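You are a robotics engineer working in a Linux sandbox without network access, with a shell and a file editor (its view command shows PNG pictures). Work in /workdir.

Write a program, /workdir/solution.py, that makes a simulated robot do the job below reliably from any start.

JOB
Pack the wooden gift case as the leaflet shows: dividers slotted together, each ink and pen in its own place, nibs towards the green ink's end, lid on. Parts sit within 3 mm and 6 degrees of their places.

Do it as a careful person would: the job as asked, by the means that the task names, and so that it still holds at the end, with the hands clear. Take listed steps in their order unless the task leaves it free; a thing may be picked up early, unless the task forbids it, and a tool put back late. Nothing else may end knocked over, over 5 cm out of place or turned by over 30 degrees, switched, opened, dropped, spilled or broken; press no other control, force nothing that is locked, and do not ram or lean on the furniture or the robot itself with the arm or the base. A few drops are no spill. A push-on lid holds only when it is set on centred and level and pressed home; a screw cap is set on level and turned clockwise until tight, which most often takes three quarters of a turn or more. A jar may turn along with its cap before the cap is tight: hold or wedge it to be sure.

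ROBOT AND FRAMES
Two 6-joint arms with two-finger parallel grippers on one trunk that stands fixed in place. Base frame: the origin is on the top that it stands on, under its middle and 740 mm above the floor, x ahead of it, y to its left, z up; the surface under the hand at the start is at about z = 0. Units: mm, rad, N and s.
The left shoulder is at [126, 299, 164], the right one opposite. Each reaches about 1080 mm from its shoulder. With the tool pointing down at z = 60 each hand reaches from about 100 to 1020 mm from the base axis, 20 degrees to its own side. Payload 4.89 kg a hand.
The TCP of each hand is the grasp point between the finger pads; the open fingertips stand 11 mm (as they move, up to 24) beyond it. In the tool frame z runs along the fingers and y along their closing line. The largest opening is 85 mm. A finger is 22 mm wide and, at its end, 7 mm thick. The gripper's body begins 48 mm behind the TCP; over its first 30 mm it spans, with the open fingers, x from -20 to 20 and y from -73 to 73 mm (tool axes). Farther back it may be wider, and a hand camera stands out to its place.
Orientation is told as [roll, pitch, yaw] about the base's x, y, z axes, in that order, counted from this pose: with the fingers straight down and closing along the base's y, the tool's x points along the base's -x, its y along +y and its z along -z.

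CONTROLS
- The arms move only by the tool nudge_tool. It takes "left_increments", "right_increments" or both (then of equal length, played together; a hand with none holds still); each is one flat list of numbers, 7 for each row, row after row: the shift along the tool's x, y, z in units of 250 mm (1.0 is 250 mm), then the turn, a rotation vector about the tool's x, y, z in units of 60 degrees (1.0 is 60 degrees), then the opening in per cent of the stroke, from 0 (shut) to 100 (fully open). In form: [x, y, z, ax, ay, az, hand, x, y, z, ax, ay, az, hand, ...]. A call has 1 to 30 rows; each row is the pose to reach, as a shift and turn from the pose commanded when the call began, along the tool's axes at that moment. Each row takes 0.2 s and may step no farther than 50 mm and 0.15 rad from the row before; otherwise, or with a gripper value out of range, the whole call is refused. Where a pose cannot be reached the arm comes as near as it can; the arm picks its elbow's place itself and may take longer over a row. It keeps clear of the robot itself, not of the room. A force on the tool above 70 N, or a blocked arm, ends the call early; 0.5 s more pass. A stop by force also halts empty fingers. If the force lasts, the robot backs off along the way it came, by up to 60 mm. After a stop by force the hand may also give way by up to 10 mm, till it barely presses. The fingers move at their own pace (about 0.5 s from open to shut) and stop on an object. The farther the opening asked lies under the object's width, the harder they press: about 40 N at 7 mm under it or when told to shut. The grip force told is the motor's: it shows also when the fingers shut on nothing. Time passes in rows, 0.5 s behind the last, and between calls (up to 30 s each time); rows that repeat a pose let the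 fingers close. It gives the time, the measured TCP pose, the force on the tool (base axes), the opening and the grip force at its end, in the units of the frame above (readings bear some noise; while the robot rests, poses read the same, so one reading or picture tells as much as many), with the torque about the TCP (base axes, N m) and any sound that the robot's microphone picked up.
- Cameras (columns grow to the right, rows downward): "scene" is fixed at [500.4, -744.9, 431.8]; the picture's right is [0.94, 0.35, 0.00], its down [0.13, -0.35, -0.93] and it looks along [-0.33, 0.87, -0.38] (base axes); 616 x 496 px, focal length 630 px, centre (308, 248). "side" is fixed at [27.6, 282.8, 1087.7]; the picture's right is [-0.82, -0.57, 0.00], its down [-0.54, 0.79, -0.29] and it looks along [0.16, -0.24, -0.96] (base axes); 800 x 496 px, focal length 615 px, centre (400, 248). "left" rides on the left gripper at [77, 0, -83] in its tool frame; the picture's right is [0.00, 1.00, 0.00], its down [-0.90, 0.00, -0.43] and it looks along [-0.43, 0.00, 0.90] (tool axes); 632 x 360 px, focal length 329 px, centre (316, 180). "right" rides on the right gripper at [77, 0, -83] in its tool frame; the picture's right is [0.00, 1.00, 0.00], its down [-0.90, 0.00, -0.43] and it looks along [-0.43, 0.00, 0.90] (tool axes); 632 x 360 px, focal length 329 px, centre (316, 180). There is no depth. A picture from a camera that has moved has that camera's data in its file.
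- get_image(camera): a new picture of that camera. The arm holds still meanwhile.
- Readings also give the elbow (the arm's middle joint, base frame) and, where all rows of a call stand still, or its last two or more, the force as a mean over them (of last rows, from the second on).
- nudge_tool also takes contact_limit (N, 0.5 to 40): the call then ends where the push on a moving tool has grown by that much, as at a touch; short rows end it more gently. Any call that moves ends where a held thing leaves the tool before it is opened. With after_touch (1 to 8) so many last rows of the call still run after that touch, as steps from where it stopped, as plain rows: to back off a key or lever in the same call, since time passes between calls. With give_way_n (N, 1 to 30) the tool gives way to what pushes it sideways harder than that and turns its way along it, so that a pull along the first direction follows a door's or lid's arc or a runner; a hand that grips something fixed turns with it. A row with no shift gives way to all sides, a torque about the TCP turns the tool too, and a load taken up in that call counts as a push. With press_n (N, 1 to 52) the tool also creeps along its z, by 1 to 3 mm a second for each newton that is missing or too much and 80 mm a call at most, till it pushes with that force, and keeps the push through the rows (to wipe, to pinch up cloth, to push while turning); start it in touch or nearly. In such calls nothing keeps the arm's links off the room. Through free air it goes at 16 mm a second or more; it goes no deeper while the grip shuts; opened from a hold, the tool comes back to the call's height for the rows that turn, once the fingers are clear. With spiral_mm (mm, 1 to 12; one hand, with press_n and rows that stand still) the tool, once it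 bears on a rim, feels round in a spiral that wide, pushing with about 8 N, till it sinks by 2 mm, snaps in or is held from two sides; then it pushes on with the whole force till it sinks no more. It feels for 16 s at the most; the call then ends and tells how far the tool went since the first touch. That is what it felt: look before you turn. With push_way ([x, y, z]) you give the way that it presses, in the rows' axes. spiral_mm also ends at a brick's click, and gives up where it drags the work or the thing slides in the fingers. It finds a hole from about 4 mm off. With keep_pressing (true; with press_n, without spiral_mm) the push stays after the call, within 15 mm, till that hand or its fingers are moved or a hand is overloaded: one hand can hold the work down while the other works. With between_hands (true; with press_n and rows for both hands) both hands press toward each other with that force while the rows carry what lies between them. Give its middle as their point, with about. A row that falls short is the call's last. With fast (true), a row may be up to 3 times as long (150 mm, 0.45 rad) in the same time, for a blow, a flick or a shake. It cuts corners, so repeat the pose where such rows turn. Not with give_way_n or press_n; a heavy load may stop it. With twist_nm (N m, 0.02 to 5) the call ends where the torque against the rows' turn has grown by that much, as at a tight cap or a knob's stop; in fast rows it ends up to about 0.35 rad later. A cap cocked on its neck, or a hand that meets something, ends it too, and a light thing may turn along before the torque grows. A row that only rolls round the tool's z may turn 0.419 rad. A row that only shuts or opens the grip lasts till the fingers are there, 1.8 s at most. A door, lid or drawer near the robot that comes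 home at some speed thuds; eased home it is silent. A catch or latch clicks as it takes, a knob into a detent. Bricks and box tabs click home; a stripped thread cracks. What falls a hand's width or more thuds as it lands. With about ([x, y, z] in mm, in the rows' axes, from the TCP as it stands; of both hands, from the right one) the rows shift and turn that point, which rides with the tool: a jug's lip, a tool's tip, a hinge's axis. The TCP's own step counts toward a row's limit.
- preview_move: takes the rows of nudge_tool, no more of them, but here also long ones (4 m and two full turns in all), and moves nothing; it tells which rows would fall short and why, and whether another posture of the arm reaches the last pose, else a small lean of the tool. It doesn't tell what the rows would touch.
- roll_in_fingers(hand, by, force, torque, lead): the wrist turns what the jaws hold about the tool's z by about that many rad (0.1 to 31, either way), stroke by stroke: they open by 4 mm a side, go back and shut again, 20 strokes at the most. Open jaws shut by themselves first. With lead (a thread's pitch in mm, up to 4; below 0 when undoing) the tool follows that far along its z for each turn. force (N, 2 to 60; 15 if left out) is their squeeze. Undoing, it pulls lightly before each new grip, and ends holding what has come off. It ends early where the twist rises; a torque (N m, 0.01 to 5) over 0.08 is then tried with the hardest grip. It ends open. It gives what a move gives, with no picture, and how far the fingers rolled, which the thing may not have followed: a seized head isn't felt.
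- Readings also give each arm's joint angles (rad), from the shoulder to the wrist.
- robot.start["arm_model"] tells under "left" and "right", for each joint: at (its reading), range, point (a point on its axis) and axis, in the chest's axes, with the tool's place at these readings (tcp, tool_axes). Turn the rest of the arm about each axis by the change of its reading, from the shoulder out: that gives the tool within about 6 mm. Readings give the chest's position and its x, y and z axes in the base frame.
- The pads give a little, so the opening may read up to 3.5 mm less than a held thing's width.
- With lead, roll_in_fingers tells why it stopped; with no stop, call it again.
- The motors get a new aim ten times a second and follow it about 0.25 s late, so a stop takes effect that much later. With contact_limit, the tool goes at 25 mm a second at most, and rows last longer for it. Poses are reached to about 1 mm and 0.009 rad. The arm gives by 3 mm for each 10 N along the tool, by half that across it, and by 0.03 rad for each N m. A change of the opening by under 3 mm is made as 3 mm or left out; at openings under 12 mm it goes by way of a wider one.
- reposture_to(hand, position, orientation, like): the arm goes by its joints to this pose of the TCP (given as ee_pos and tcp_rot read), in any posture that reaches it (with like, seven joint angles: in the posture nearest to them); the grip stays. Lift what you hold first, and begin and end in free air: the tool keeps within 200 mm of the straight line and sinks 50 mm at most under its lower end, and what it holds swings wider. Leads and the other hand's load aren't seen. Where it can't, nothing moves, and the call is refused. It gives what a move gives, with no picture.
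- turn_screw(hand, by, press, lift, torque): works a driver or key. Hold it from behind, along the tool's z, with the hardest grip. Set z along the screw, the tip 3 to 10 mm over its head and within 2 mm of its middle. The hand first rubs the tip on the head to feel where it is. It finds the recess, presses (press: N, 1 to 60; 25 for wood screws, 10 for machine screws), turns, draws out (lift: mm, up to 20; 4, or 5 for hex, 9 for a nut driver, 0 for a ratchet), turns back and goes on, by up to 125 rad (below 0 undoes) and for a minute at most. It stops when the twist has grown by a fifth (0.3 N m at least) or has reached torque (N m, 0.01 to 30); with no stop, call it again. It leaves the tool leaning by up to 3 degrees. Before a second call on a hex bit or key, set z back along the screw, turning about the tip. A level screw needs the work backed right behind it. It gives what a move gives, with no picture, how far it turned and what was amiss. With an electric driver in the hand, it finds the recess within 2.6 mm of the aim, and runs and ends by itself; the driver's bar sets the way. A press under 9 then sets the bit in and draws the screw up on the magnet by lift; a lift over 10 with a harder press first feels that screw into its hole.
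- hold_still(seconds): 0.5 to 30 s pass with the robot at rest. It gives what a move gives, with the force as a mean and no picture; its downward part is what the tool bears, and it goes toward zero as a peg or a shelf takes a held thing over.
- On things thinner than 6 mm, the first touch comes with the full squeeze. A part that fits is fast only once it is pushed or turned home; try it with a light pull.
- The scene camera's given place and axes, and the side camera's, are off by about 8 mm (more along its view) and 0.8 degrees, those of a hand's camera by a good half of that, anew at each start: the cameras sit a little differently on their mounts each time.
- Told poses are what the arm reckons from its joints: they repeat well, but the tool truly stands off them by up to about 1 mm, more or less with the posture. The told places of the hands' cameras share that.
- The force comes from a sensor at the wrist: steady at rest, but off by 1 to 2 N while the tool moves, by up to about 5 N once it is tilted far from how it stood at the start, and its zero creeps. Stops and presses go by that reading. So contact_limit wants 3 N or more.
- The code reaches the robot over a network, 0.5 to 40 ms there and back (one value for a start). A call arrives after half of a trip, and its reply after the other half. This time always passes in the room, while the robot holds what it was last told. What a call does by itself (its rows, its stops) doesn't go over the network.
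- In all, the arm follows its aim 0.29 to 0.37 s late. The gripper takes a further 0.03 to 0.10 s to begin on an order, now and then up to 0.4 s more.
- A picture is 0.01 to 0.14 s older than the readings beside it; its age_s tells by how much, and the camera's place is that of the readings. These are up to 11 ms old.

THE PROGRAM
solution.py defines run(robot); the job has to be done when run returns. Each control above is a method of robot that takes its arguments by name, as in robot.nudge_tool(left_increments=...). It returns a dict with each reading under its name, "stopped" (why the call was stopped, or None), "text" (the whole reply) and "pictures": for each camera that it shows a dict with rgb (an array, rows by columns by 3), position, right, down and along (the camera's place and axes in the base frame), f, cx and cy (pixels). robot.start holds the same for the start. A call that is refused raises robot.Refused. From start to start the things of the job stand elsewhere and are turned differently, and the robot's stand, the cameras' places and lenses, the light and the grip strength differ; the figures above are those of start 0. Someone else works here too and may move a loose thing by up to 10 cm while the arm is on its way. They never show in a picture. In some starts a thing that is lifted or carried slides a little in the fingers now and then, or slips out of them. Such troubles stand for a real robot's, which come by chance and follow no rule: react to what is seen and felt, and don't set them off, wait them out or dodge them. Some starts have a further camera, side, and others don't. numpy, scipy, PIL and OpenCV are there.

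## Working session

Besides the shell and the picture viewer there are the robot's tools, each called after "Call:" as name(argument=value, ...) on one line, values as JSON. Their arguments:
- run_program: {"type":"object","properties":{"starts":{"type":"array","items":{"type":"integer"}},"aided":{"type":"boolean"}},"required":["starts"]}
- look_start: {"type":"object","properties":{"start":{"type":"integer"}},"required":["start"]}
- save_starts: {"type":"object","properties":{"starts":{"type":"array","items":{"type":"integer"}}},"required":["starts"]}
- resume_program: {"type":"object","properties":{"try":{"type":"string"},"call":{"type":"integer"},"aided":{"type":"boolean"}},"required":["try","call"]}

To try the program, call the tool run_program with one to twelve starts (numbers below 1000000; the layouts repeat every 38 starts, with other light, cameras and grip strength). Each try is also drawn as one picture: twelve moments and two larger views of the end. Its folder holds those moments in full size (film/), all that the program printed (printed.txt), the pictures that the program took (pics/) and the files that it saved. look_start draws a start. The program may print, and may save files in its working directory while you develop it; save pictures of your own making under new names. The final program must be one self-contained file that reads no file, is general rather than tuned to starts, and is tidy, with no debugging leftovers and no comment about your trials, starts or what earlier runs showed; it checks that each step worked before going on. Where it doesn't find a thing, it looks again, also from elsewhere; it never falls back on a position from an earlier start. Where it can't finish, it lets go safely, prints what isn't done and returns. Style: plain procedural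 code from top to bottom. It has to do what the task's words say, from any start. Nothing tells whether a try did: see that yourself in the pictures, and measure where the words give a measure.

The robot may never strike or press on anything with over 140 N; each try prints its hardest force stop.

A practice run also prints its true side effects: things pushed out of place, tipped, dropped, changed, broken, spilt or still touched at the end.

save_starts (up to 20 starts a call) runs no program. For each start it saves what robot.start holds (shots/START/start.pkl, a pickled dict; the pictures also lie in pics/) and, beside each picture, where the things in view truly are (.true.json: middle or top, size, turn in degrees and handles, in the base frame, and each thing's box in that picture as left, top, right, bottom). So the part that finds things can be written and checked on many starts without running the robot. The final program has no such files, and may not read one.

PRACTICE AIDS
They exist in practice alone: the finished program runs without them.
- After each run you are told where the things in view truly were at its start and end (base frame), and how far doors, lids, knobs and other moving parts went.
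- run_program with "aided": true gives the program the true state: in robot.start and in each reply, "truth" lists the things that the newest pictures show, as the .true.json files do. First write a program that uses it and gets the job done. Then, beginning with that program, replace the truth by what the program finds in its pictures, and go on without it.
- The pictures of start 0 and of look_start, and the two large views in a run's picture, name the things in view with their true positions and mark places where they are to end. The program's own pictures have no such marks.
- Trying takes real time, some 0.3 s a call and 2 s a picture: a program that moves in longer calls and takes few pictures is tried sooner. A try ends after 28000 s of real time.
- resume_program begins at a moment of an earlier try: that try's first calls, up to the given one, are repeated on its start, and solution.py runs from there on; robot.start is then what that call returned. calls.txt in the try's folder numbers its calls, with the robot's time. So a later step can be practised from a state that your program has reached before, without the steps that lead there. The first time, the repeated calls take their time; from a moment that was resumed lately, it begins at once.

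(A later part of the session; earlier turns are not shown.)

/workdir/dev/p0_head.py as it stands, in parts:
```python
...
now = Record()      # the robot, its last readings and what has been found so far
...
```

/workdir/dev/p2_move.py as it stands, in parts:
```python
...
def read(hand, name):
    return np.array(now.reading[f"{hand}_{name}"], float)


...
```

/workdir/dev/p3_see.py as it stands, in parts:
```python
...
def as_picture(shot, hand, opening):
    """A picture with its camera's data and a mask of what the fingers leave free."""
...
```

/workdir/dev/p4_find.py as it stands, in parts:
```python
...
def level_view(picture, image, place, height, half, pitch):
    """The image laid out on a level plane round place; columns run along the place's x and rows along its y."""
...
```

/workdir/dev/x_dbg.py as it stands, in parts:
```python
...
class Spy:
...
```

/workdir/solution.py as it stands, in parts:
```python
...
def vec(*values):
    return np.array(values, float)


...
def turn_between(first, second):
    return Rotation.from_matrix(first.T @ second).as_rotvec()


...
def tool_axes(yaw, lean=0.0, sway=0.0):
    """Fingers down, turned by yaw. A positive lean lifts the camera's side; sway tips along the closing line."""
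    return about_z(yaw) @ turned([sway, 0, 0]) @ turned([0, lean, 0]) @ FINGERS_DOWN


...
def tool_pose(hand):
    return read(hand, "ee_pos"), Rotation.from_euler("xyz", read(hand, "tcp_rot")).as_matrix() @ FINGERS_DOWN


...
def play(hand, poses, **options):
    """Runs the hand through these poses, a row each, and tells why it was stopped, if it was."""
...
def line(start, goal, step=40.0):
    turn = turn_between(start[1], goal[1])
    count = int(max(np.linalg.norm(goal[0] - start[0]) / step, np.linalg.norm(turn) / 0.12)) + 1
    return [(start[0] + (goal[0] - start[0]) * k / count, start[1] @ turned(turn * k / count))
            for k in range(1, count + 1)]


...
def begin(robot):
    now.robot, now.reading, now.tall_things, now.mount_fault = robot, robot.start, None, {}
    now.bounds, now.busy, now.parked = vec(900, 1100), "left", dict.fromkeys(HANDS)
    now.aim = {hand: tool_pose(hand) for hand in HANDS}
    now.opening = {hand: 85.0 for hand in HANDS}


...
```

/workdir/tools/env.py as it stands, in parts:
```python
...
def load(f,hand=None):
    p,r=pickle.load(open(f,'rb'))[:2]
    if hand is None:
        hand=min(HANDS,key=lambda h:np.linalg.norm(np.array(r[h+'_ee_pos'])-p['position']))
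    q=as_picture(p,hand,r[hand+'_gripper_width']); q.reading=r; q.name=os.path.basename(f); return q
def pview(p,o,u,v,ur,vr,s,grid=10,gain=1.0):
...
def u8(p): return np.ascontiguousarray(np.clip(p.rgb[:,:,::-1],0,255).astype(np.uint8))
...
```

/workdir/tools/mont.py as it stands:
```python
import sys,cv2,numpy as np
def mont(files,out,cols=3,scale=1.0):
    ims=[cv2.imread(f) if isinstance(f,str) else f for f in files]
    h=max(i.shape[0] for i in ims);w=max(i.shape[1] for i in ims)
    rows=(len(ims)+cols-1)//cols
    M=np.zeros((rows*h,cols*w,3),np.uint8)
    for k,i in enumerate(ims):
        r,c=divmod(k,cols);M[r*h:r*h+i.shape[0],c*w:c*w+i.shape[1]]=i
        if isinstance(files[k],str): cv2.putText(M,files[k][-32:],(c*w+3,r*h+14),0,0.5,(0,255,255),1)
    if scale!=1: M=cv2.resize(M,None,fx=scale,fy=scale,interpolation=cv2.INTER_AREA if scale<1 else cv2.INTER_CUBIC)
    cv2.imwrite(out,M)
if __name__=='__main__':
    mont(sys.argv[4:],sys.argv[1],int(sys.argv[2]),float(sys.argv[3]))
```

Call:
run_program(starts=[10], aided=true)

```text
start 10: the program ran to its end; ended at 209 s after 156 calls; force stops 0; side effects: none; picture: runs/007_start10/film.png
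truly, at the start (base frame, mm): wooden gift case middle [271.0, -24.0, 18.0], turned 173.0 degrees; long divider middle [365.0, 200.0, 19.0], turned -90.0 degrees; long divider middle [405.0, 200.0, 19.0], turned -90.0 degrees; notched divider middle [245.0, 200.0, 19.0], turned -90.0 degrees; notched divider middle [285.0, 200.0, 19.0], turned -90.0 degrees; notched divider middle [325.0, 200.0, 19.0], turned -90.0 degrees; small red ink bottle middle [275.0, -181.0, 26.0], turned -7.0 degrees; small orange ink bottle middle [78.0, -204.0, 26.0], turned 145.0 degrees; small yellow ink bottle middle [132.0, -280.0, 26.0], turned -148.0 degrees; small green ink bottle middle [469.0, -172.0, 26.0], turned -115.0 degrees; small teal ink bottle middle [232.0, -465.0, 26.0], turned -60.0 degrees; small blue ink bottle middle [232.0, -399.0, 26.0], turned -98.0 degrees; small purple ink bottle middle [335.0, -228.0, 26.0], turned -8.0 degrees; small pink ink bottle middle [200.0, -334.0, 26.0], turned -13.0 degrees; blue gift pen middle [466.0, 256.0, 23.0], turned -93.0 degrees; red gift pen middle [514.0, 266.0, 23.0], turned 84.0 degrees
truly, at the end (base frame, mm): wooden gift case middle [268.0, -25.0, 18.0], turned 173.0 degrees; long divider middle [272.0, 7.0, 20.0], turned -7.0 degrees; long divider middle [264.0, -56.0, 20.0], turned -7.0 degrees; notched divider middle [311.0, -33.0, 37.0], turned -98.0 degrees; notched divider middle [267.0, -28.0, 37.0], turned -97.0 degrees; notched divider middle [224.0, -19.0, 20.0], turned -97.0 degrees; small red ink bottle middle [275.0, -181.0, 26.0], turned -7.0 degrees; small orange ink bottle middle [78.0, -204.0, 26.0], turned 145.0 degrees; small yellow ink bottle middle [132.0, -280.0, 26.0], turned -148.0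 degrees; small green ink bottle middle [469.0, -172.0, 26.0], turned -115.0 degrees; small teal ink bottle middle [232.0, -465.0, 26.0], turned -60.0 degrees; small blue ink bottle middle [232.0, -399.0, 26.0], turned -98.0 degrees; small purple ink bottle middle [335.0, -228.0, 26.0], turned -8.0 degrees; small pink ink bottle middle [200.0, -334.0, 26.0], turned -13.0 degrees; blue gift pen middle [466.0, 256.0, 23.0], turned -93.0 degrees; red gift pen middle [514.0, 266.0, 23.0], turned 84.0 degrees
84.6 211.5  50.8] F[-0.6 -0.3 -1.1] M[ 0.06 -0.1  -0.01] w4.1 g29.1  
  #117 l p[284.5 211.9 124.6] F[-0.4 -0.1 -0.6] M[ 0.02 -0.07  0.  ] w4.1 g29.9  
  #119 l p[271.4   6.5 124.9] F[-0.5  0.6  0. ] M[-0.08 -0.09  0.01] w4.1 g29.8  
[120 165s] case [-1.29 -4.01 -0.  ] 0.99 0.95
  #121 l p[268.2 -16.8  74.7] F[-0.4  0.4  0.3] M[-0.04 -0.07  0.  ] w4.1 g29.0  
  #122 l p[267.8 -16.7  73.8] F[-0.1  0.  -0.2] M[ 0.03 -0.04  0.01] w4.1 g29.9  
  #123 l p[267.8 -16.8  73.8] F[ 0.1  0.2 -0.3] M[0.   0.01 0.01] w4.1 g29.4  
  #125 l p[268.  -16.8  67.8] F[0.  0.  0.2] M[ 0.03 -0.02  0.  ] w4.1 g28.9  
[125 172s] height 26.8 0.0
  #126 l p[268.3 -16.8  62.9] F[-0.1  0.4  3.1] M[-0.2   0.02  0.03] w4.1 g29.6  
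[126 174s] height 21.9 1.1
  #127 l p[268.4 -16.4  57.5] F[-0.6  0.7  3.2] M[-0.18 -0.06  0.02] w4.1 g29.0  
[127 176s] height 16.5 0.6
  #128 l p[268.6 -16.1  55.6] F[-0.2 -0.3  1.6] M[ 0.06 -0.11 -0.01] w4.1 g29.4 stopped in row 6 (left hand): the force on the tool changed by as much as was asked; the commanded pose now lies on the row's line, as far along as the tool got 
[128 178s] height 14.6 4.1
  #130 l p[268.6 -16.2  55.6] F[ 0.  -0.3  0.3] M[ 0.04 -0.03  0.  ] w15.9 g0.0  
[132 181s] 4 left 1.2 0.36 [-12.    0.    6.5] [-0.  0.  0.]
  #135 l p[244.8 210.7  64.9] F[-0.8  0.2  0.1] M[ 0.   -0.15  0.02] w26.1 g0.2  
  #136 l p[244.6 211.9  64.9] F[-0.6 -0.2  0.1] M[ 0.03 -0.12  0.04] w26.1 g0.1  
  #137 l p[243.8 210.6  64. ] F[0.  0.4 0. ] M[-0.04 -0.01  0.01] w26.1 g0.0  
  #139 l p[244.5 210.6  39.1] F[-0.1 -0.1  0.3] M[ 0.02 -0.04  0.02] w26.1 g0.1  
  #140 l p[244.5 210.6  39.2] F[-0.6  0.1  1.1] M[-0.05 -0.08 -0.01] w4.1 g29.6  
  #142 l p[244.3 210.4  51.1] F[-0.4 -0.4 -0.6] M[ 0.07 -0.08 -0.01] w4.1 g29.6  
  #143 l p[243.3 210.6 123.8] F[-0.6 -0.3 -0.5] M[ 0.05 -0.11  0.  ] w4.1 g29.6  
  #145 l p[314.7  -3.4 126. ] F[-0.4  0.4 -0.4] M[-0.06 -0.06  0.01] w4.1 g29.4  
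[146 197s] case [ 0.09  0.04 -0.  ] 1.0 0.84
  #147 l p[311.8 -21.8  74.4] F[-0.5  0.6  0.7] M[-0.07 -0.07  0.02] w4.1 g28.8  
  #148 l p[312.1 -22.6  74.4] F[-0.3  0.4  0.2] M[-0.02 -0.07  0.03] w4.1 g29.9  
  #149 l p[312.2 -22.6  73.4] F[0.1 0.5 0.3] M[-0.04  0.    0.01] w4.1 g29.7  
  #151 l p[312.2 -22.8  67.6] F[-0.2 -0.2  0. ] M[ 0.05 -0.04  0.02] w4.1 g29.7  
[151 204s] height 26.6 0.2
  #152 l p[312.5 -22.9  63.1] F[-1.   1.3  3.3] M[-0.23 -0.06 -0.02] w4.1 g29.4  
[152 206s] height 22.1 1.5
  #154 l p[312.4 -23.1  61.4] F[-0.3 -0.5  0. ] M[ 0.08 -0.03  0.  ] w15.9 g0.0
```

```bash
cd /workdir; head -95 runs/007_start10/printed.txt | cut -c1-150
```

```text
[25 39s] case [269.94 -24.03   3.02] rack [324.46 199.35   1.57] [-2.    0.74 -0.54 -0.01  0.   -0.  ] [[ 572. -306.    0.   25.]
 [ 722.  102.  235.   25.]]
[25 39s] 0 left 1.2 0.36 [-12.    0.    6.5] [-0.  0.  0.]
  #29 l p[403.7 210.9  64.4] F[-0.5  0.   0.7] M[ 0.01 -0.08  0.05] w26.4 g0.1  
  #30 l p[404.4 212.1  64.3] F[-0.4 -0.1  0.5] M[ 0.03 -0.07  0.04] w26.4 g0.1  
  #31 l p[404.5 211.4  64.3] F[-0.5  0.1  0.2] M[ 0.01 -0.06  0.03] w26.4 g0.1  
  #33 l p[404.4 211.6  39.8] F[0.1 0.  0.3] M[ 0.03  0.02 -0.01] w26.4 g0.1  
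  #34 l p[404.3 211.6  39.8] F[-0.3 -0.1  0.6] M[-0.02  0.   -0.03] w4.1 g28.7  
  #36 l p[404.1 211.5  51.4] F[-0.1  0.1 -1. ] M[-0.01 -0.02 -0.01] w4.1 g28.7  
  #37 l p[403.9 211.3 124.6] F[-0.6  0.3 -0.6] M[-0.05 -0.12 -0.02] w4.1 g28.6  
  #39 l p[234.8 -51.9 125.5] F[ 0.2  0.2 -0.1] M[0.   0.02 0.01] w4.1 g29.1  
[40 61s] case [-0.08  0.14  0.  ] 1.0 0.88
  #41 l p[254.1 -54.1  73.9] F[-0.7  0.2 -0.1] M[-0.01 -0.11  0.02] w4.1 g28.5  
  #42 l p[254.1 -54.1  74. ] F[-0.8  0.2 -0.1] M[-0.03 -0.12  0.02] w4.1 g29.0  
  #43 l p[253.2 -53.9  74.2] F[-0.1 -0.1  0.1] M[ 0.02 -0.03  0.03] w4.1 g29.2  
  #45 l p[253.4 -54.1  67.7] F[-0.3  0.1  0.3] M[ 0.02 -0.05  0.02] w4.1 g29.2  
[45 67s] height 26.7 -0.5
  #46 l p[254.  -54.2  62.9] F[0.5 0.  2.8] M[ 0.02  0.11 -0.02] w4.1 g29.1  
[46 69s] height 21.9 1.2
  #47 l p[253.1 -53.9  55.9] F[-0.5 -0.3  0.1] M[ 0.02 -0.06  0.  ] w4.1 g29.2  
[47 72s] height 14.9 -1.0
  #48 l p[253.2 -54.   50. ] F[-0.2 -0.3  0.2] M[ 0.04 -0.06  0.  ] w4.1 g29.3  
[48 74s] height 9.0 0.1
  #49 l p[253.3 -54.   44.2] F[-0.2  0.1  0.1] M[-0.01 -0.04  0.01] w4.1 g29.3  
[49 76s] height 3.2 0.2
  #50 l p[253.9 -53.8  40.7] F[ 0.1 -0.1  0.8] M[ 0.  -0.1  0. ] w4.1 g28.7 stopped in row 6 (left hand): the force on the tool changed by as much as 
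[50 79s] height -0.3 0.5
  #52 l p[253.9 -53.8  40.7] F[-0.3 -0.1  0.1] M[ 0.   -0.1   0.01] w15.9 g0.0  
[54 82s] 1 left 1.2 0.36 [-12.    0.    6.5] [-0.  0.  0.]
  #57 l p[365.5 211.5  64.4] F[-0.2  0.2  0.3] M[-0.05 -0.02 -0.01] w26.1 g0.0  
  #58 l p[364.2 211.   64.4] F[0.  0.  0.1] M[ 0.01  0.   -0.01] w26.1 g0.1  
  #59 l p[364.2 211.   64.4] F[ 0.1 -0.2  0.5] M[ 0.03  0.01 -0.01] w26.1 g0.0  
  #61 l p[364.3 211.7  39.9] F[-0.5  0.   0.2] M[ 0.03 -0.08  0.01] w26.1 g0.0  
  #62 l p[364.3 211.7  40.1] F[-0.6  0.   0.7] M[ 0.07 -0.07  0.02] w4.1 g29.0  
  #64 l p[364.3 211.6  51.6] F[-0.2 -0.2 -0.5] M[ 0.05 -0.03 -0.02] w4.1 g28.7  
  #65 l p[364.2 211.6 124.8] F[-0.3  0.1 -0.8] M[-0.02 -0.07  0.  ] w4.1 g28.6  
  #67 l p[242.4  12.3 125.5] F[-0.2  0.3 -0.1] M[-0.03 -0.02 -0.02] w4.1 g28.8  
[68 100s] case [-1.8  -0.53 -0.  ] 1.0 0.88
  #69 l p[260.1   8.2  74.2] F[-0.2  0.1  0.4] M[ 0.   -0.06  0.02] w4.1 g28.8  
  #70 l p[259.8   9.   74.3] F[-0.6  0.2  0.1] M[-0.03 -0.09  0.  ] w4.1 g28.9  
  #71 l p[261.    9.   74.1] F[-0.7 -0.3 -0.3] M[ 0.03 -0.13  0.04] w4.1 g29.1  
  #73 l p[260.9   9.2  68. ] F[-0.6  0.   0.4] M[ 0.   -0.11 -0.01] w4.1 g28.8  
[73 106s] height 27.0 -0.1
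  #74 l p[261.    8.5  63.7] F[-0.4 -0.3  0.6] M[ 0.04 -0.08  0.  ] w4.1 g29.0 stopped in row 8 (left hand): the force on the tool changed by as much 
[74 108s] height 22.7 1.7
  #76 l p[261.1   8.5  63.8] F[-0.2 -0.2  0.5] M[ 0.02 -0.05  0.  ] w15.9 g0.1  
[78 112s] 2 left 1.2 0.36 [-12.    0.    6.5] [-0.  0.  0.]
  #81 l p[325.  211.2  64.7] F[-0.6  0.2  0.7] M[ 0.   -0.1   0.03] w26.1 g0.0  
  #82 l p[323.8 210.9  64.7] F[-0.8  0.1  0.5] M[ 0.   -0.12  0.01] w26.1 g0.1  
  #83 l p[325.  211.1  64.8] F[-0.4  0.1  0.2] M[-0.01 -0.07  0.01] w26.1 g0.1  
  #85 l p[324.9 211.2  39.6] F[-0.5 -0.2  0.3] M[ 0.02 -0.08  0.  ] w26.1 g0.1  
  #86 l p[324.9 211.2  39.5] F[-0.6  0.1  0.5] M[ 0.   -0.09  0.01] w4.1 g29.3  
  #88 l p[324.8 211.4  50.9] F[-0.1  0.1 -0.6] M[-0.03 -0.03 -0.01] w4.1 g30.0  
  #89 l p[324.8 211.5 124.4] F[-0.3  0.2 -0.8] M[ 0.01 -0.07  0.  ] w4.1 g29.2  
  #91 l p[228.9  12.9 125.4] F[-0.3  0.4 -0.3] M[-0.08 -0.04  0.  ] w4.1 g29.6  
[92 128s] case [-0.27 -0.43 -0.  ] 0.92 0.78
  #93 l p[225.8  -7.1  74.5] F[-0.4  0.2  0.2] M[-0.03 -0.07  0.01] w4.1 g29.6  
  #94 l p[225.8  -7.5  73.8] F[-0.1 -0.3  0.1] M[ 0.06 -0.01  0.03] w4.1 g30.3  
  #95 l p[225.7  -7.5  73.8] F[-0.2 -0.2  0. ] M[ 0.04 -0.03  0.04] w4.1 g29.8  
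  #97 l p[225.8  -7.6  67.9] F[-0.3  0.2  0.1] M[-0.04 -0.09  0.02] w4.1 g29.4  
[97 135s] height 26.9 0.1
  #98 l p[225.8  -7.4  62.5] F[-0.5  0.1  0.2] M[-0.02 -0.09  0.01] w4.1 g29.2  
[98 137s] height 21.5 0.6
  #99 l p[225.9  -7.5  56.2] F[-0.4  0.3  0.5] M[-0.03 -0.06  0.01] w4.1 g29.6  
[99 140s] height 15.2 -0.3
  #100 l p[225.4  -7.4  50.1] F[-0.4 -0.2  0.2] M[ 0.06 -0.07  0.04] w4.1 g29.4  
[100 142s] height 9.1 -0.1
  #101 l p[225.7  -7.6  43.6] F[-0.6  0.   0.1] M[ 0.02 -0.1   0.02] w4.1 g29.6  
[101 144s] height 2.6 -0.5
  #102 l p[225.7  -7.9  40.5] F[-0.4  0.1  0.6] M[-0.06 -0.09  0.01] w4.1 g29.7  
[102 146s] height -0.5 0.9
  #104 l p[225.7  -7.9  40.5] F[-0.5 -0.1  0.2] M[ 0.02 -0.1   0.  ] w15.9 g0.0  
[106 149s] 3 left 1.2 0.36 [-12.    0.    6.5] [-0.  0.  0.]
  #109 l p[283.8 211.2  65.1] F[-0.8  0.2  0.1] M[-0.01 -0.12  0.02] w26.1 g0.0  
  #110 l p[284.7 211.3  65.1] F[-0.8 -0.1  0. ] M[ 0.01 -0.11 -0.01] w26.1 g0.1  
  #111 l p[284.5 211.5  64.1] F[-0.8  0.1 -0.1] M[ 0.   -0.12  0.  ] w26.1 g0.1  
  #113 l p[284.4 211.5  38.7] F[-0.1 -0.2  0.5] M[ 0.03 -0.04  0.07] w26.1 g0.0  
  #114 l p[284.3 211.5  38.7] F[-0.4 -0.2  0.3] M[ 0.07 -0.09  0.04] w4.1 g29.8  
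  #116 l p[284.6 211.5  50.8] F[-0.6 -0.3 -1.1] M[ 0.06 -0.1  -0.01] w4.1 g29.1  
  #117 l p[284.5 211.9 124.6] F[-0.4 -0.1 -0.6] M[ 0.02 -0.07  0.  ] w4.1 g29.9  
  #119 l p[271.4   6.5 124.9] F[-0.5  0.6  0. ] M[-0.08 -0.09  0.01] w4.1 g29.8  
[120 165s] case [-1.29 -4.01 -0.  ] 0.99 0.95
  #121 l p[268.2 -16.8  74.7] F[-0.4  0.4  0.3] M[-0.04 -0.07  0.  ] w4.1 g29.0  
  #122 l p[267.8 -16.7  73.8] F[-0.1  0.  -0.2] M[ 0.03 -0.04  0.01] w4.1 g29.9  
  #123 l p[267.8 -16.8  73.8] F[ 0.1  0.2 -0.3] M[0.   0.01 0.01] w4.1 g29.4  
  #125 l p[268.  -16.8  67.8] F[0.  0.  0.2] M[ 0.03 -0.02  0.  ] w4.1 g28.9  
[125 172s] height 26.8 0.0
  #126 l p[268.3 -16.8  62.9] F[-0.1  0.4  3.1] M[-0.2   0.02  0.03] w4.1 g29.6  
[126 174s] height 21.9 1.1
  #127 l p[268.4 -16.4  57.5] F[-0.6  0.7  3.2] M[-0.18 -0.06  0.02] w4.1 g29.0  
[127 176s] height 16.5 0.6
  #128 l p[268.6 -16.1  55.6] F[-0.2 -0.3  1.6] M[ 0.06 -0.11 -0.01] w4.1 g29.4 stopped in row 6 (left hand): the force on the tool changed by as much
[128 178s] height 14.6 4.1
  #130 l p[268.6 -16.2  55.6] F[ 0.  -0.3  0.3] M[ 0.04 -0.03  0.  ] w15.9 g0.0  
[132 181s] 4 left 1.2 0.36 [-12.    0.    6.5] [-0.  0.  0.]
```

```bash
cd /workdir; cat >> tools/env.py <<'E'
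def run_pics(d):
    out=[]
    for m in pickle.load(open(d+'/meta.pk','rb')):
        shot=dict(m['shot']); f=f"{d}/pics/{m['n']:03d}_{m['hand']}.png"
        out.append(Record(**m,file=f))
    return out
def pic_of(m,state=True):
    shot=dict(m.shot); shot['rgb']=cv2.imread(m.file)[:,:,::-1]
    if state: vars(now).update(m.state); now.reading=m.reading
    return as_picture(shot,m.hand,m.reading[m.hand+'_gripper_width'])
def label(im,t): cv2.putText(im,t,(4,14),0,.5,(0,255,255),1); return im
E
python - <<'E'
exec(open('tools/env.py').read())
M={m.tag:m for m in run_pics('runs/007_start10')}
mont([label(u8(pic_of(M[t])),t) for t in ('near0','lifted0','above0','above3','in3','after4')],'view/a.png',2)
E
```

```text
[ WARN:0@0.246] global loadsave.cpp:275 findDecoder imread_('runs/007_start10/pics/032_left.png'): can't open/read file: check file path/integrity
Traceback (most recent call last):
  File "<stdin>", line 3, in <module>
  File "<string>", line 37, in pic_of
TypeError: 'NoneType' object is not subscriptable
```

View /workdir/view/a.png

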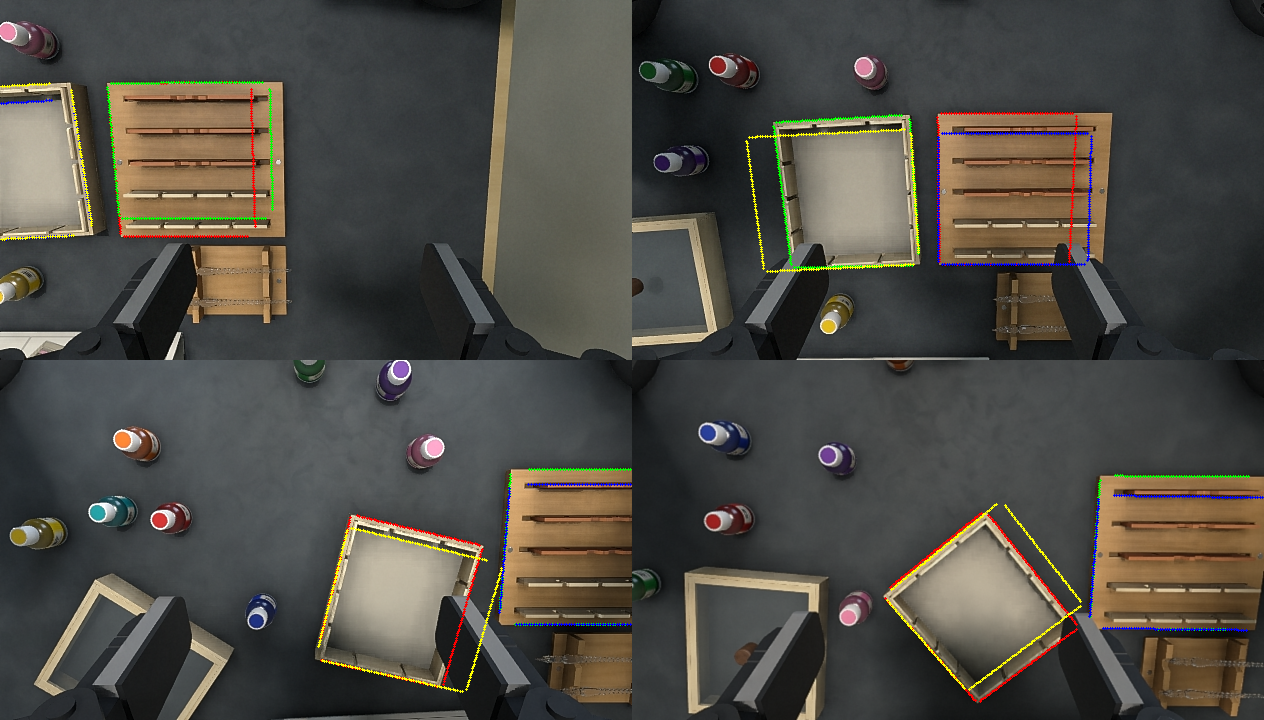

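```bash
cd /workdir; ls runs/007_start10/pics | grep png | tr '\n' ' '; grep get_image runs/007_start10/calls.txt | cut -d' ' -f1 | tr '\n' ' '; python -c "
import pickle
print([m['n'] for m in pickle.load(open('runs/007_start10/meta.pk','rb'))])"
```

```text
000_left.png 000_right.png 000_scene.png 000_side.png 006_left.png 008_left.png 011_left.png 013_left.png 016_left.png 018_left.png 021_left.png 023_left.png 026_left.png 028_left.png 031_left.png 035_left.png 040_left.png 043_left.png 047_left.png 049_left.png 054_left.png 063_left.png 067_left.png 069_left.png 074_left.png 077_left.png 081_left.png 083_left.png 088_left.png 092_left.png 095_left.png 098_left.png 102_left.png 106_left.png 109_left.png 112_left.png 116_left.png 125_left.png 128_left.png 130_left.png 135_left.png 138_left.png 142_left.png 144_left.png 148_left.png 154_left.png 158_left.png 160_left.png 164_left.png 168_left.png 171_left.png 173_left.png 177_left.png 181_left.png 184_left.png 5 7 9 11 13 15 17 19 21 23 25 28 32 35 38 40 44 51 54 56 60 63 66 68 72 75 78 80 84 87 90 92 96 103 106 108 112 115 118 120 124 129 132 134 138 141 144 146 150 153 156 [5, 7, 9, 11, 13, 15, 17, 19, 21, 23, 25, 28, 32, 35, 38, 40, 44, 51, 54, 56, 60, 63, 66, 68, 72, 75, 78, 80, 84, 87, 90, 92, 96, 103, 106, 108, 112, 115, 118, 120, 124, 129, 132, 134, 138, 141, 144, 146, 150, 153, 156]
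```

```bash
cd /workdir; python - <<'E'
s=open('tools/env.py').read()
a=s.index('def run_pics'); b=s.index('def pic_of')
s=s[:a]+'''def run_pics(d):
    files=sorted((f for f in glob.glob(d+'/pics/*.png') if not os.path.basename(f).startswith('000')),key=lambda f:int(os.path.basename(f).split('_')[0]))
    return [Record(**m,file=f) for m,f in zip(pickle.load(open(d+'/meta.pk','rb')),files)]
'''+s[b:]
open('tools/env.py','w').write(s)
exec(s)
M={m.tag:m for m in run_pics('runs/007_start10')}
mont([label(u8(pic_of(M[t])),t) for t in ('near0','lifted0','above0','above3','in3','after4')],'view/a.png',2)
E
```

```text
(no output)
```

View /workdir/view/a.png

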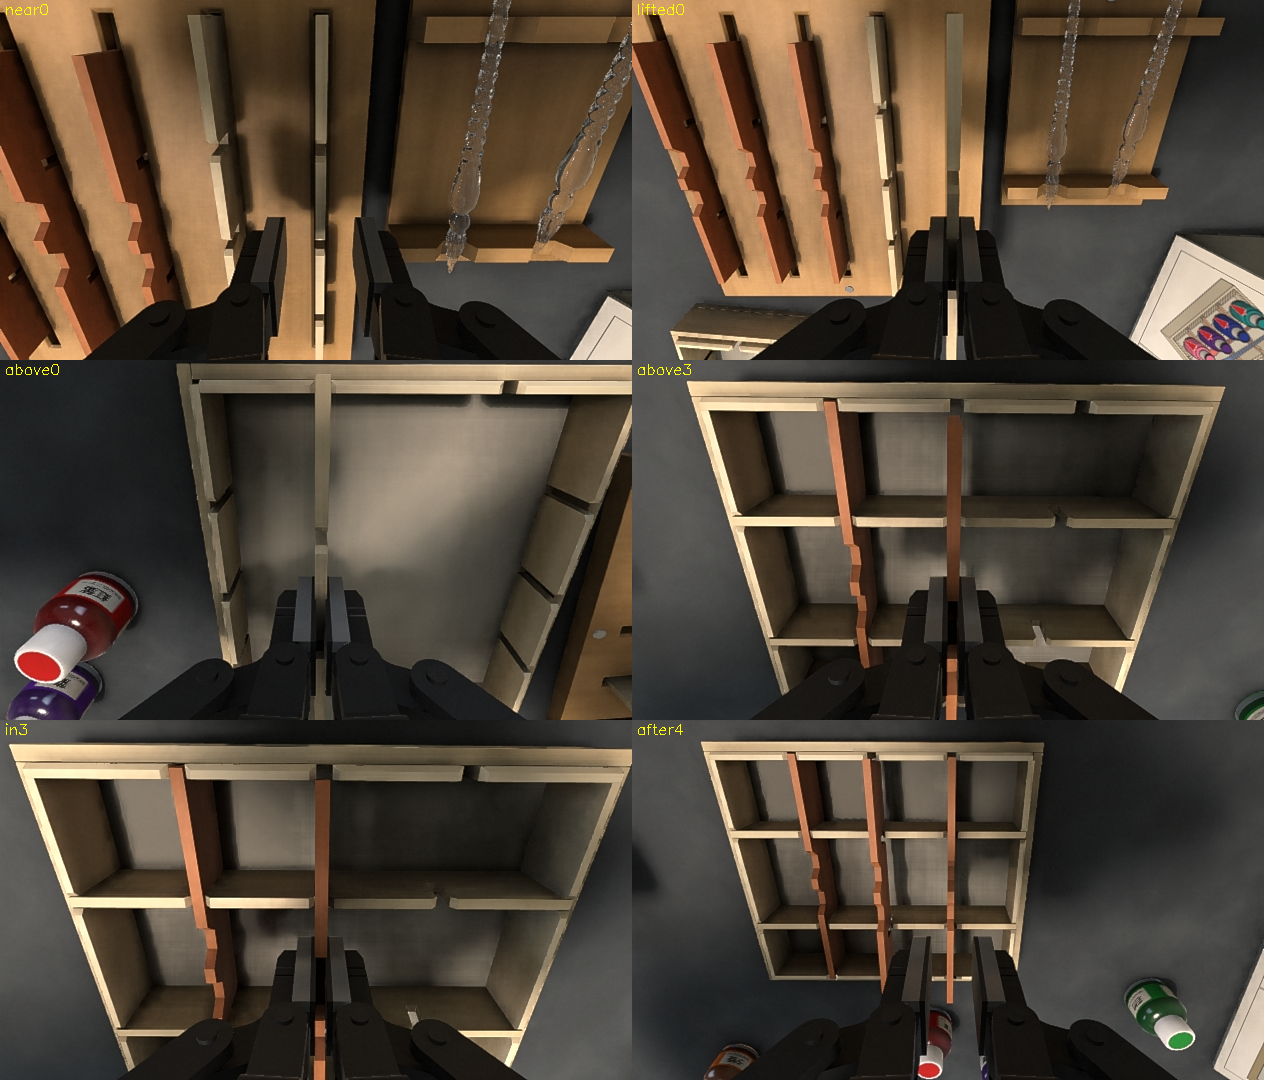

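```bash
cd /workdir; cat > dev/x_t2.py <<'E'
def run(robot):
    robot=Spy(robot); begin(robot); hand='left'
    p0,R0=vec(350,200,300),tool_axes(0.3)
    def to(p,R,step=40,hold=2):
        ps=line(now.aim[hand],(p,R),step); play(hand,ps+ps[-1:]*hold)
        q,Q=tool_pose(hand); return f'{(q-p).round(2)} {(R@turn_between(R,Q)*1e3).round(1)}'
    print('start',now.reading['left_ee_pos'],now.reading['left_tcp_rot'])
    print('big',to(p0,R0))
    for k in range(1,9): print('x+.3',k,to(p0+[.3*k,0,0],R0))
    for k in range(1,6): print('z-2',k,to(p0+[0,0,-2*k],R0))
    for k in range(1,4): print('z-5',k,to(p0+[0,0,-10-5*k],R0))
    for k in range(1,4): print('z-6 by 1',k,to(p0+[0,0,-25-6*k],R0,1))
    for k in range(1,4): print('z-9 by 3',k,to(p0+[0,0,-43-9*k],R0,3))
    for k in range(1,5): print('yaw .004',k,to(p0+[0,0,-70],tool_axes(.3+.004*k)))
    for k in range(1,4): print('yaw .004+z5',k,to(p0+[0,0,-70+5*k],tool_axes(.316+.004*k)))
    for k in range(3): print('far',to(p0+[80*k-60,-90*k,-50*(k%2)],tool_axes(.3+.5*k)))
    print('hold',to(*now.aim[hand]))
    for k in range(3): print('far nohold',to(p0+[80*k-60,-90*k,-50*(k%2)],tool_axes(.3+.5*k),hold=0))
    print(now.reading['text'])
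E
cat dev/p[0-9]*.py dev/x_dbg.py dev/x_t2.py > solution.py
```

```text
(no output)
```

Call:
run_program(starts=[10])

```text
start 10: the program ran to its end; ended at 59 s after 37 calls; force stops 0; side effects: none; picture: runs/008_start10/film.png
truly, at the start (base frame, mm): wooden gift case middle [271.0, -24.0, 18.0], turned 173.0 degrees; long divider middle [365.0, 200.0, 19.0], turned -90.0 degrees; long divider middle [405.0, 200.0, 19.0], turned -90.0 degrees; notched divider middle [245.0, 200.0, 19.0], turned -90.0 degrees; notched divider middle [285.0, 200.0, 19.0], turned -90.0 degrees; notched divider middle [325.0, 200.0, 19.0], turned -90.0 degrees; small red ink bottle middle [275.0, -181.0, 26.0], turned -7.0 degrees; small orange ink bottle middle [78.0, -204.0, 26.0], turned 145.0 degrees; small yellow ink bottle middle [132.0, -280.0, 26.0], turned -148.0 degrees; small green ink bottle middle [469.0, -172.0, 26.0], turned -115.0 degrees; small teal ink bottle middle [232.0, -465.0, 26.0], turned -60.0 degrees; small blue ink bottle middle [232.0, -399.0, 26.0], turned -98.0 degrees; small purple ink bottle middle [335.0, -228.0, 26.0], turned -8.0 degrees; small pink ink bottle middle [200.0, -334.0, 26.0], turned -13.0 degrees; blue gift pen middle [466.0, 256.0, 23.0], turned -93.0 degrees; red gift pen middle [514.0, 266.0, 23.0], turned 84.0 degrees
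truly, at the end (base frame, mm): wooden gift case middle [271.0, -24.0, 18.0], turned 173.0 degrees; long divider middle [365.0, 200.0, 19.0], turned -90.0 degrees; long divider middle [405.0, 200.0, 19.0], turned -90.0 degrees; notched divider middle [245.0, 200.0, 19.0], turned -90.0 degrees; notched divider middle [285.0, 200.0, 19.0], turned -90.0 degrees; notched divider middle [325.0, 200.0, 19.0], turned -90.0 degrees; small red ink bottle middle [275.0, -181.0, 26.0], turned -7.0 degrees; small orange ink bottle middle [78.0, -204.0, 26.0], turned 145.0 degrees; small yellow ink bottle middle [132.0, -280.0, 26.0], turned -148.0 degrees; small green ink bottle middle [469.0, -172.0, 26.0], turned -115.0 degrees; small teal ink bottle middle [232.0, -465.0, 26.0], turned -60.0 degrees; small blue ink bottle middle [232.0, -399.0, 26.0], turned -98.0 degrees; small purple ink bottle middle [335.0, -228.0, 26.0], turned -8.0 degrees; small pink ink bottle middle [200.0, -334.0, 26.0], turned -13.0 degrees; blue gift pen middle [466.0, 256.0, 23.0], turned -93.0 degrees; red gift pen middle [514.0, 266.0, 23.0], turned 84.0 degrees
start [536.2, 165.5, 291.5] [0.0, 0.0, 0.002]
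big [-0.2 -0.3 -0.1] [-2.9 -4.  -2. ]
x+.3 1 [-0.4 -0.3 -0.2] [-2.  -3.7 -4. ]
x+.3 2 [ 0.2 -0.2 -0.2] [-2.  -3.7 -4. ]
x+.3 3 [-0.1 -0.2 -0.2] [-2.  -3.7 -4. ]
x+.3 4 [-0.4 -0.2 -0.2] [-2.  -3.7 -4. ]
x+.3 5 [ 0.2 -0.2 -0.1] [-2.  -3.7 -4. ]
x+.3 6 [-0.1 -0.2 -0.1] [-2.  -3.7 -4. ]
x+.3 7 [ 0.3  0.2 -0.1] [-2.  -3.7 -4. ]
x+.3 8 [ 0.   0.2 -0.1] [-2.  -3.7 -4. ]
z-2 1 [ 0.4 -0.4 -0.2] [-2.  -3.7 -4. ]
z-2 2 [ 0.3 -0.3 -0.3] [-2.  -3.7 -4. ]
z-2 3 [ 0.5 -0.4 -0.4] [-2.  -3.7 -4. ]
z-2 4 [ 0.4 -0.4 -0.4] [-2.  -3.7 -4. ]
z-2 5 [ 0.2 -0.3 -0.2] [-2.  -3.7 -4. ]
z-5 1 [ 0.1 -0.2 -0.1] [-2.  -3.7 -4. ]
z-5 2 [ 0.1 -0.4 -0.1] [-2.  -3.7 -4. ]
z-5 3 [ 0.  -0.4 -0.2] [-2.  -3.7 -4. ]
z-6 by 1 1 [ 0.  -0.2  0. ] [-2.  -3.7 -4. ]
z-6 by 1 2 [ 0.1 -0.3 -0.1] [-2.  -3.7 -4. ]
z-6 by 1 3 [ 0.  -0.2  0.4] [-2.  -3.7 -4. ]
z-9 by 3 1 [ 0.1 -0.3 -0.2] [-2.  -3.7 -4. ]
z-9 by 3 2 [ 0.1 -0.3 -0.1] [-2.  -3.7 -4. ]
z-9 by 3 3 [ 0.5 -0.5 -0.5] [-2.  -3.7 -4. ]
yaw .004 1 [ 0.5 -0.5 -0.4] [-2.  -3.8 -8. ]
yaw .004 2 [ 0.5 -0.5 -0.5] [-1.7 -4.7 -3. ]
yaw .004 3 [ 0.5 -0.5 -0.4] [-1.6 -4.7 -7. ]
yaw .004 4 [ 0.5 -0.5 -0.5] [-1.9 -3.8 -2. ]
yaw .004+z5 1 [ 0.6 -0.3 -0.4] [-1.9 -3.8 -6. ]
yaw .004+z5 2 [ 0.4 -0.6 -0.3] [-1.6 -4.7 -1. ]
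yaw .004+z5 3 [ 0.3 -0.3 -0.4] [-1.6 -4.7 -5. ]
far [0.3 0.5 0.2] [ 2.3  2.8 -4. ]
far [ 0.1 -0.3  0. ] [-0.7  0.7 -1. ]
far [ 0.4 -0.2 -0.6] [ 0.5  1.9 -0. ]
hold [ 0.3 -0.2 -0.6] [ 0.  0. -0.]
far nohold [ 0.3 -0.1 -0.3] [-3.6 -5.3 -5. ]
far nohold [-0.2 -0.9 -0.5] [ 1.4 -1.4 -2. ]
far nohold [ 0.2  0.3 -0.3] [ 4.8 -1.3 -3. ]
clock: 58.5
left_ee_pos: [450.2, 20.3, 299.7]
left_tcp_rot: [0.0, -0.005, 1.297]
left_force: [-0.7, 0.6, -0.3]
left_moment: [-0.1, -0.1, 0.03]
left_gripper_width: 85.3
left_gripper_force: 0.1
left_joint angles: [0.557, 0.126, 0.0, 1.557, 1.681, 1.576, 1.854]
left_elbow: [102.1, 385.9, 585.8]
right_ee_pos: [575.3, -369.8, 262.4]
right_tcp_rot: [-0.004, -0.002, 0.002]
right_force: [0.3, 0.1, -0.5]
right_moment: [-0.03, 0.04, -0.01]
right_gripper_width: 85.3
right_gripper_force: 0.1
right_joint angles: [-0.164, 0.04, 0.0, 1.749, 1.791, 1.574, -0.166]
right_elbow: [78.1, -415.9, 589.0]
left joints allow a turn about the tool's z of: [4.887, -1.047]
chest position: [-0.1, 0.1, 163.9]
chest axes: [[1.0, -0.0001, 0.0], [0.0001, 1.0, 0.0], [0.0, 0.0, 1.0]]
```

```bash
cd /workdir; python - <<'E'
exec(open('tools/env.py').read())
F=pickle.load(open('/tmp/F.pk','rb'))
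ims=[]
for s in (1,7,10,25):
    d=f'runs/006_start{s}/'; T=pickle.load(open(d+'truth.pk','rb')); now.mount_fault=F[s]
    p=load(d+'pen1.pkl')
    for n in ('blue gift pen','red gift pen'):
        c=T[n]['centre']; 
        v=level_view(p,p.rgb[:,:,::-1].copy(),vec(c[0],c[1],-np.pi/2),23,(95,11),1/6.5)
        ims.append(label(np.clip(v*1.4,0,255).astype(np.uint8),f'{s} {n} {c}'))
cv2.imwrite('view/a.png',np.vstack(ims))
E
```

```text
(no output)
```

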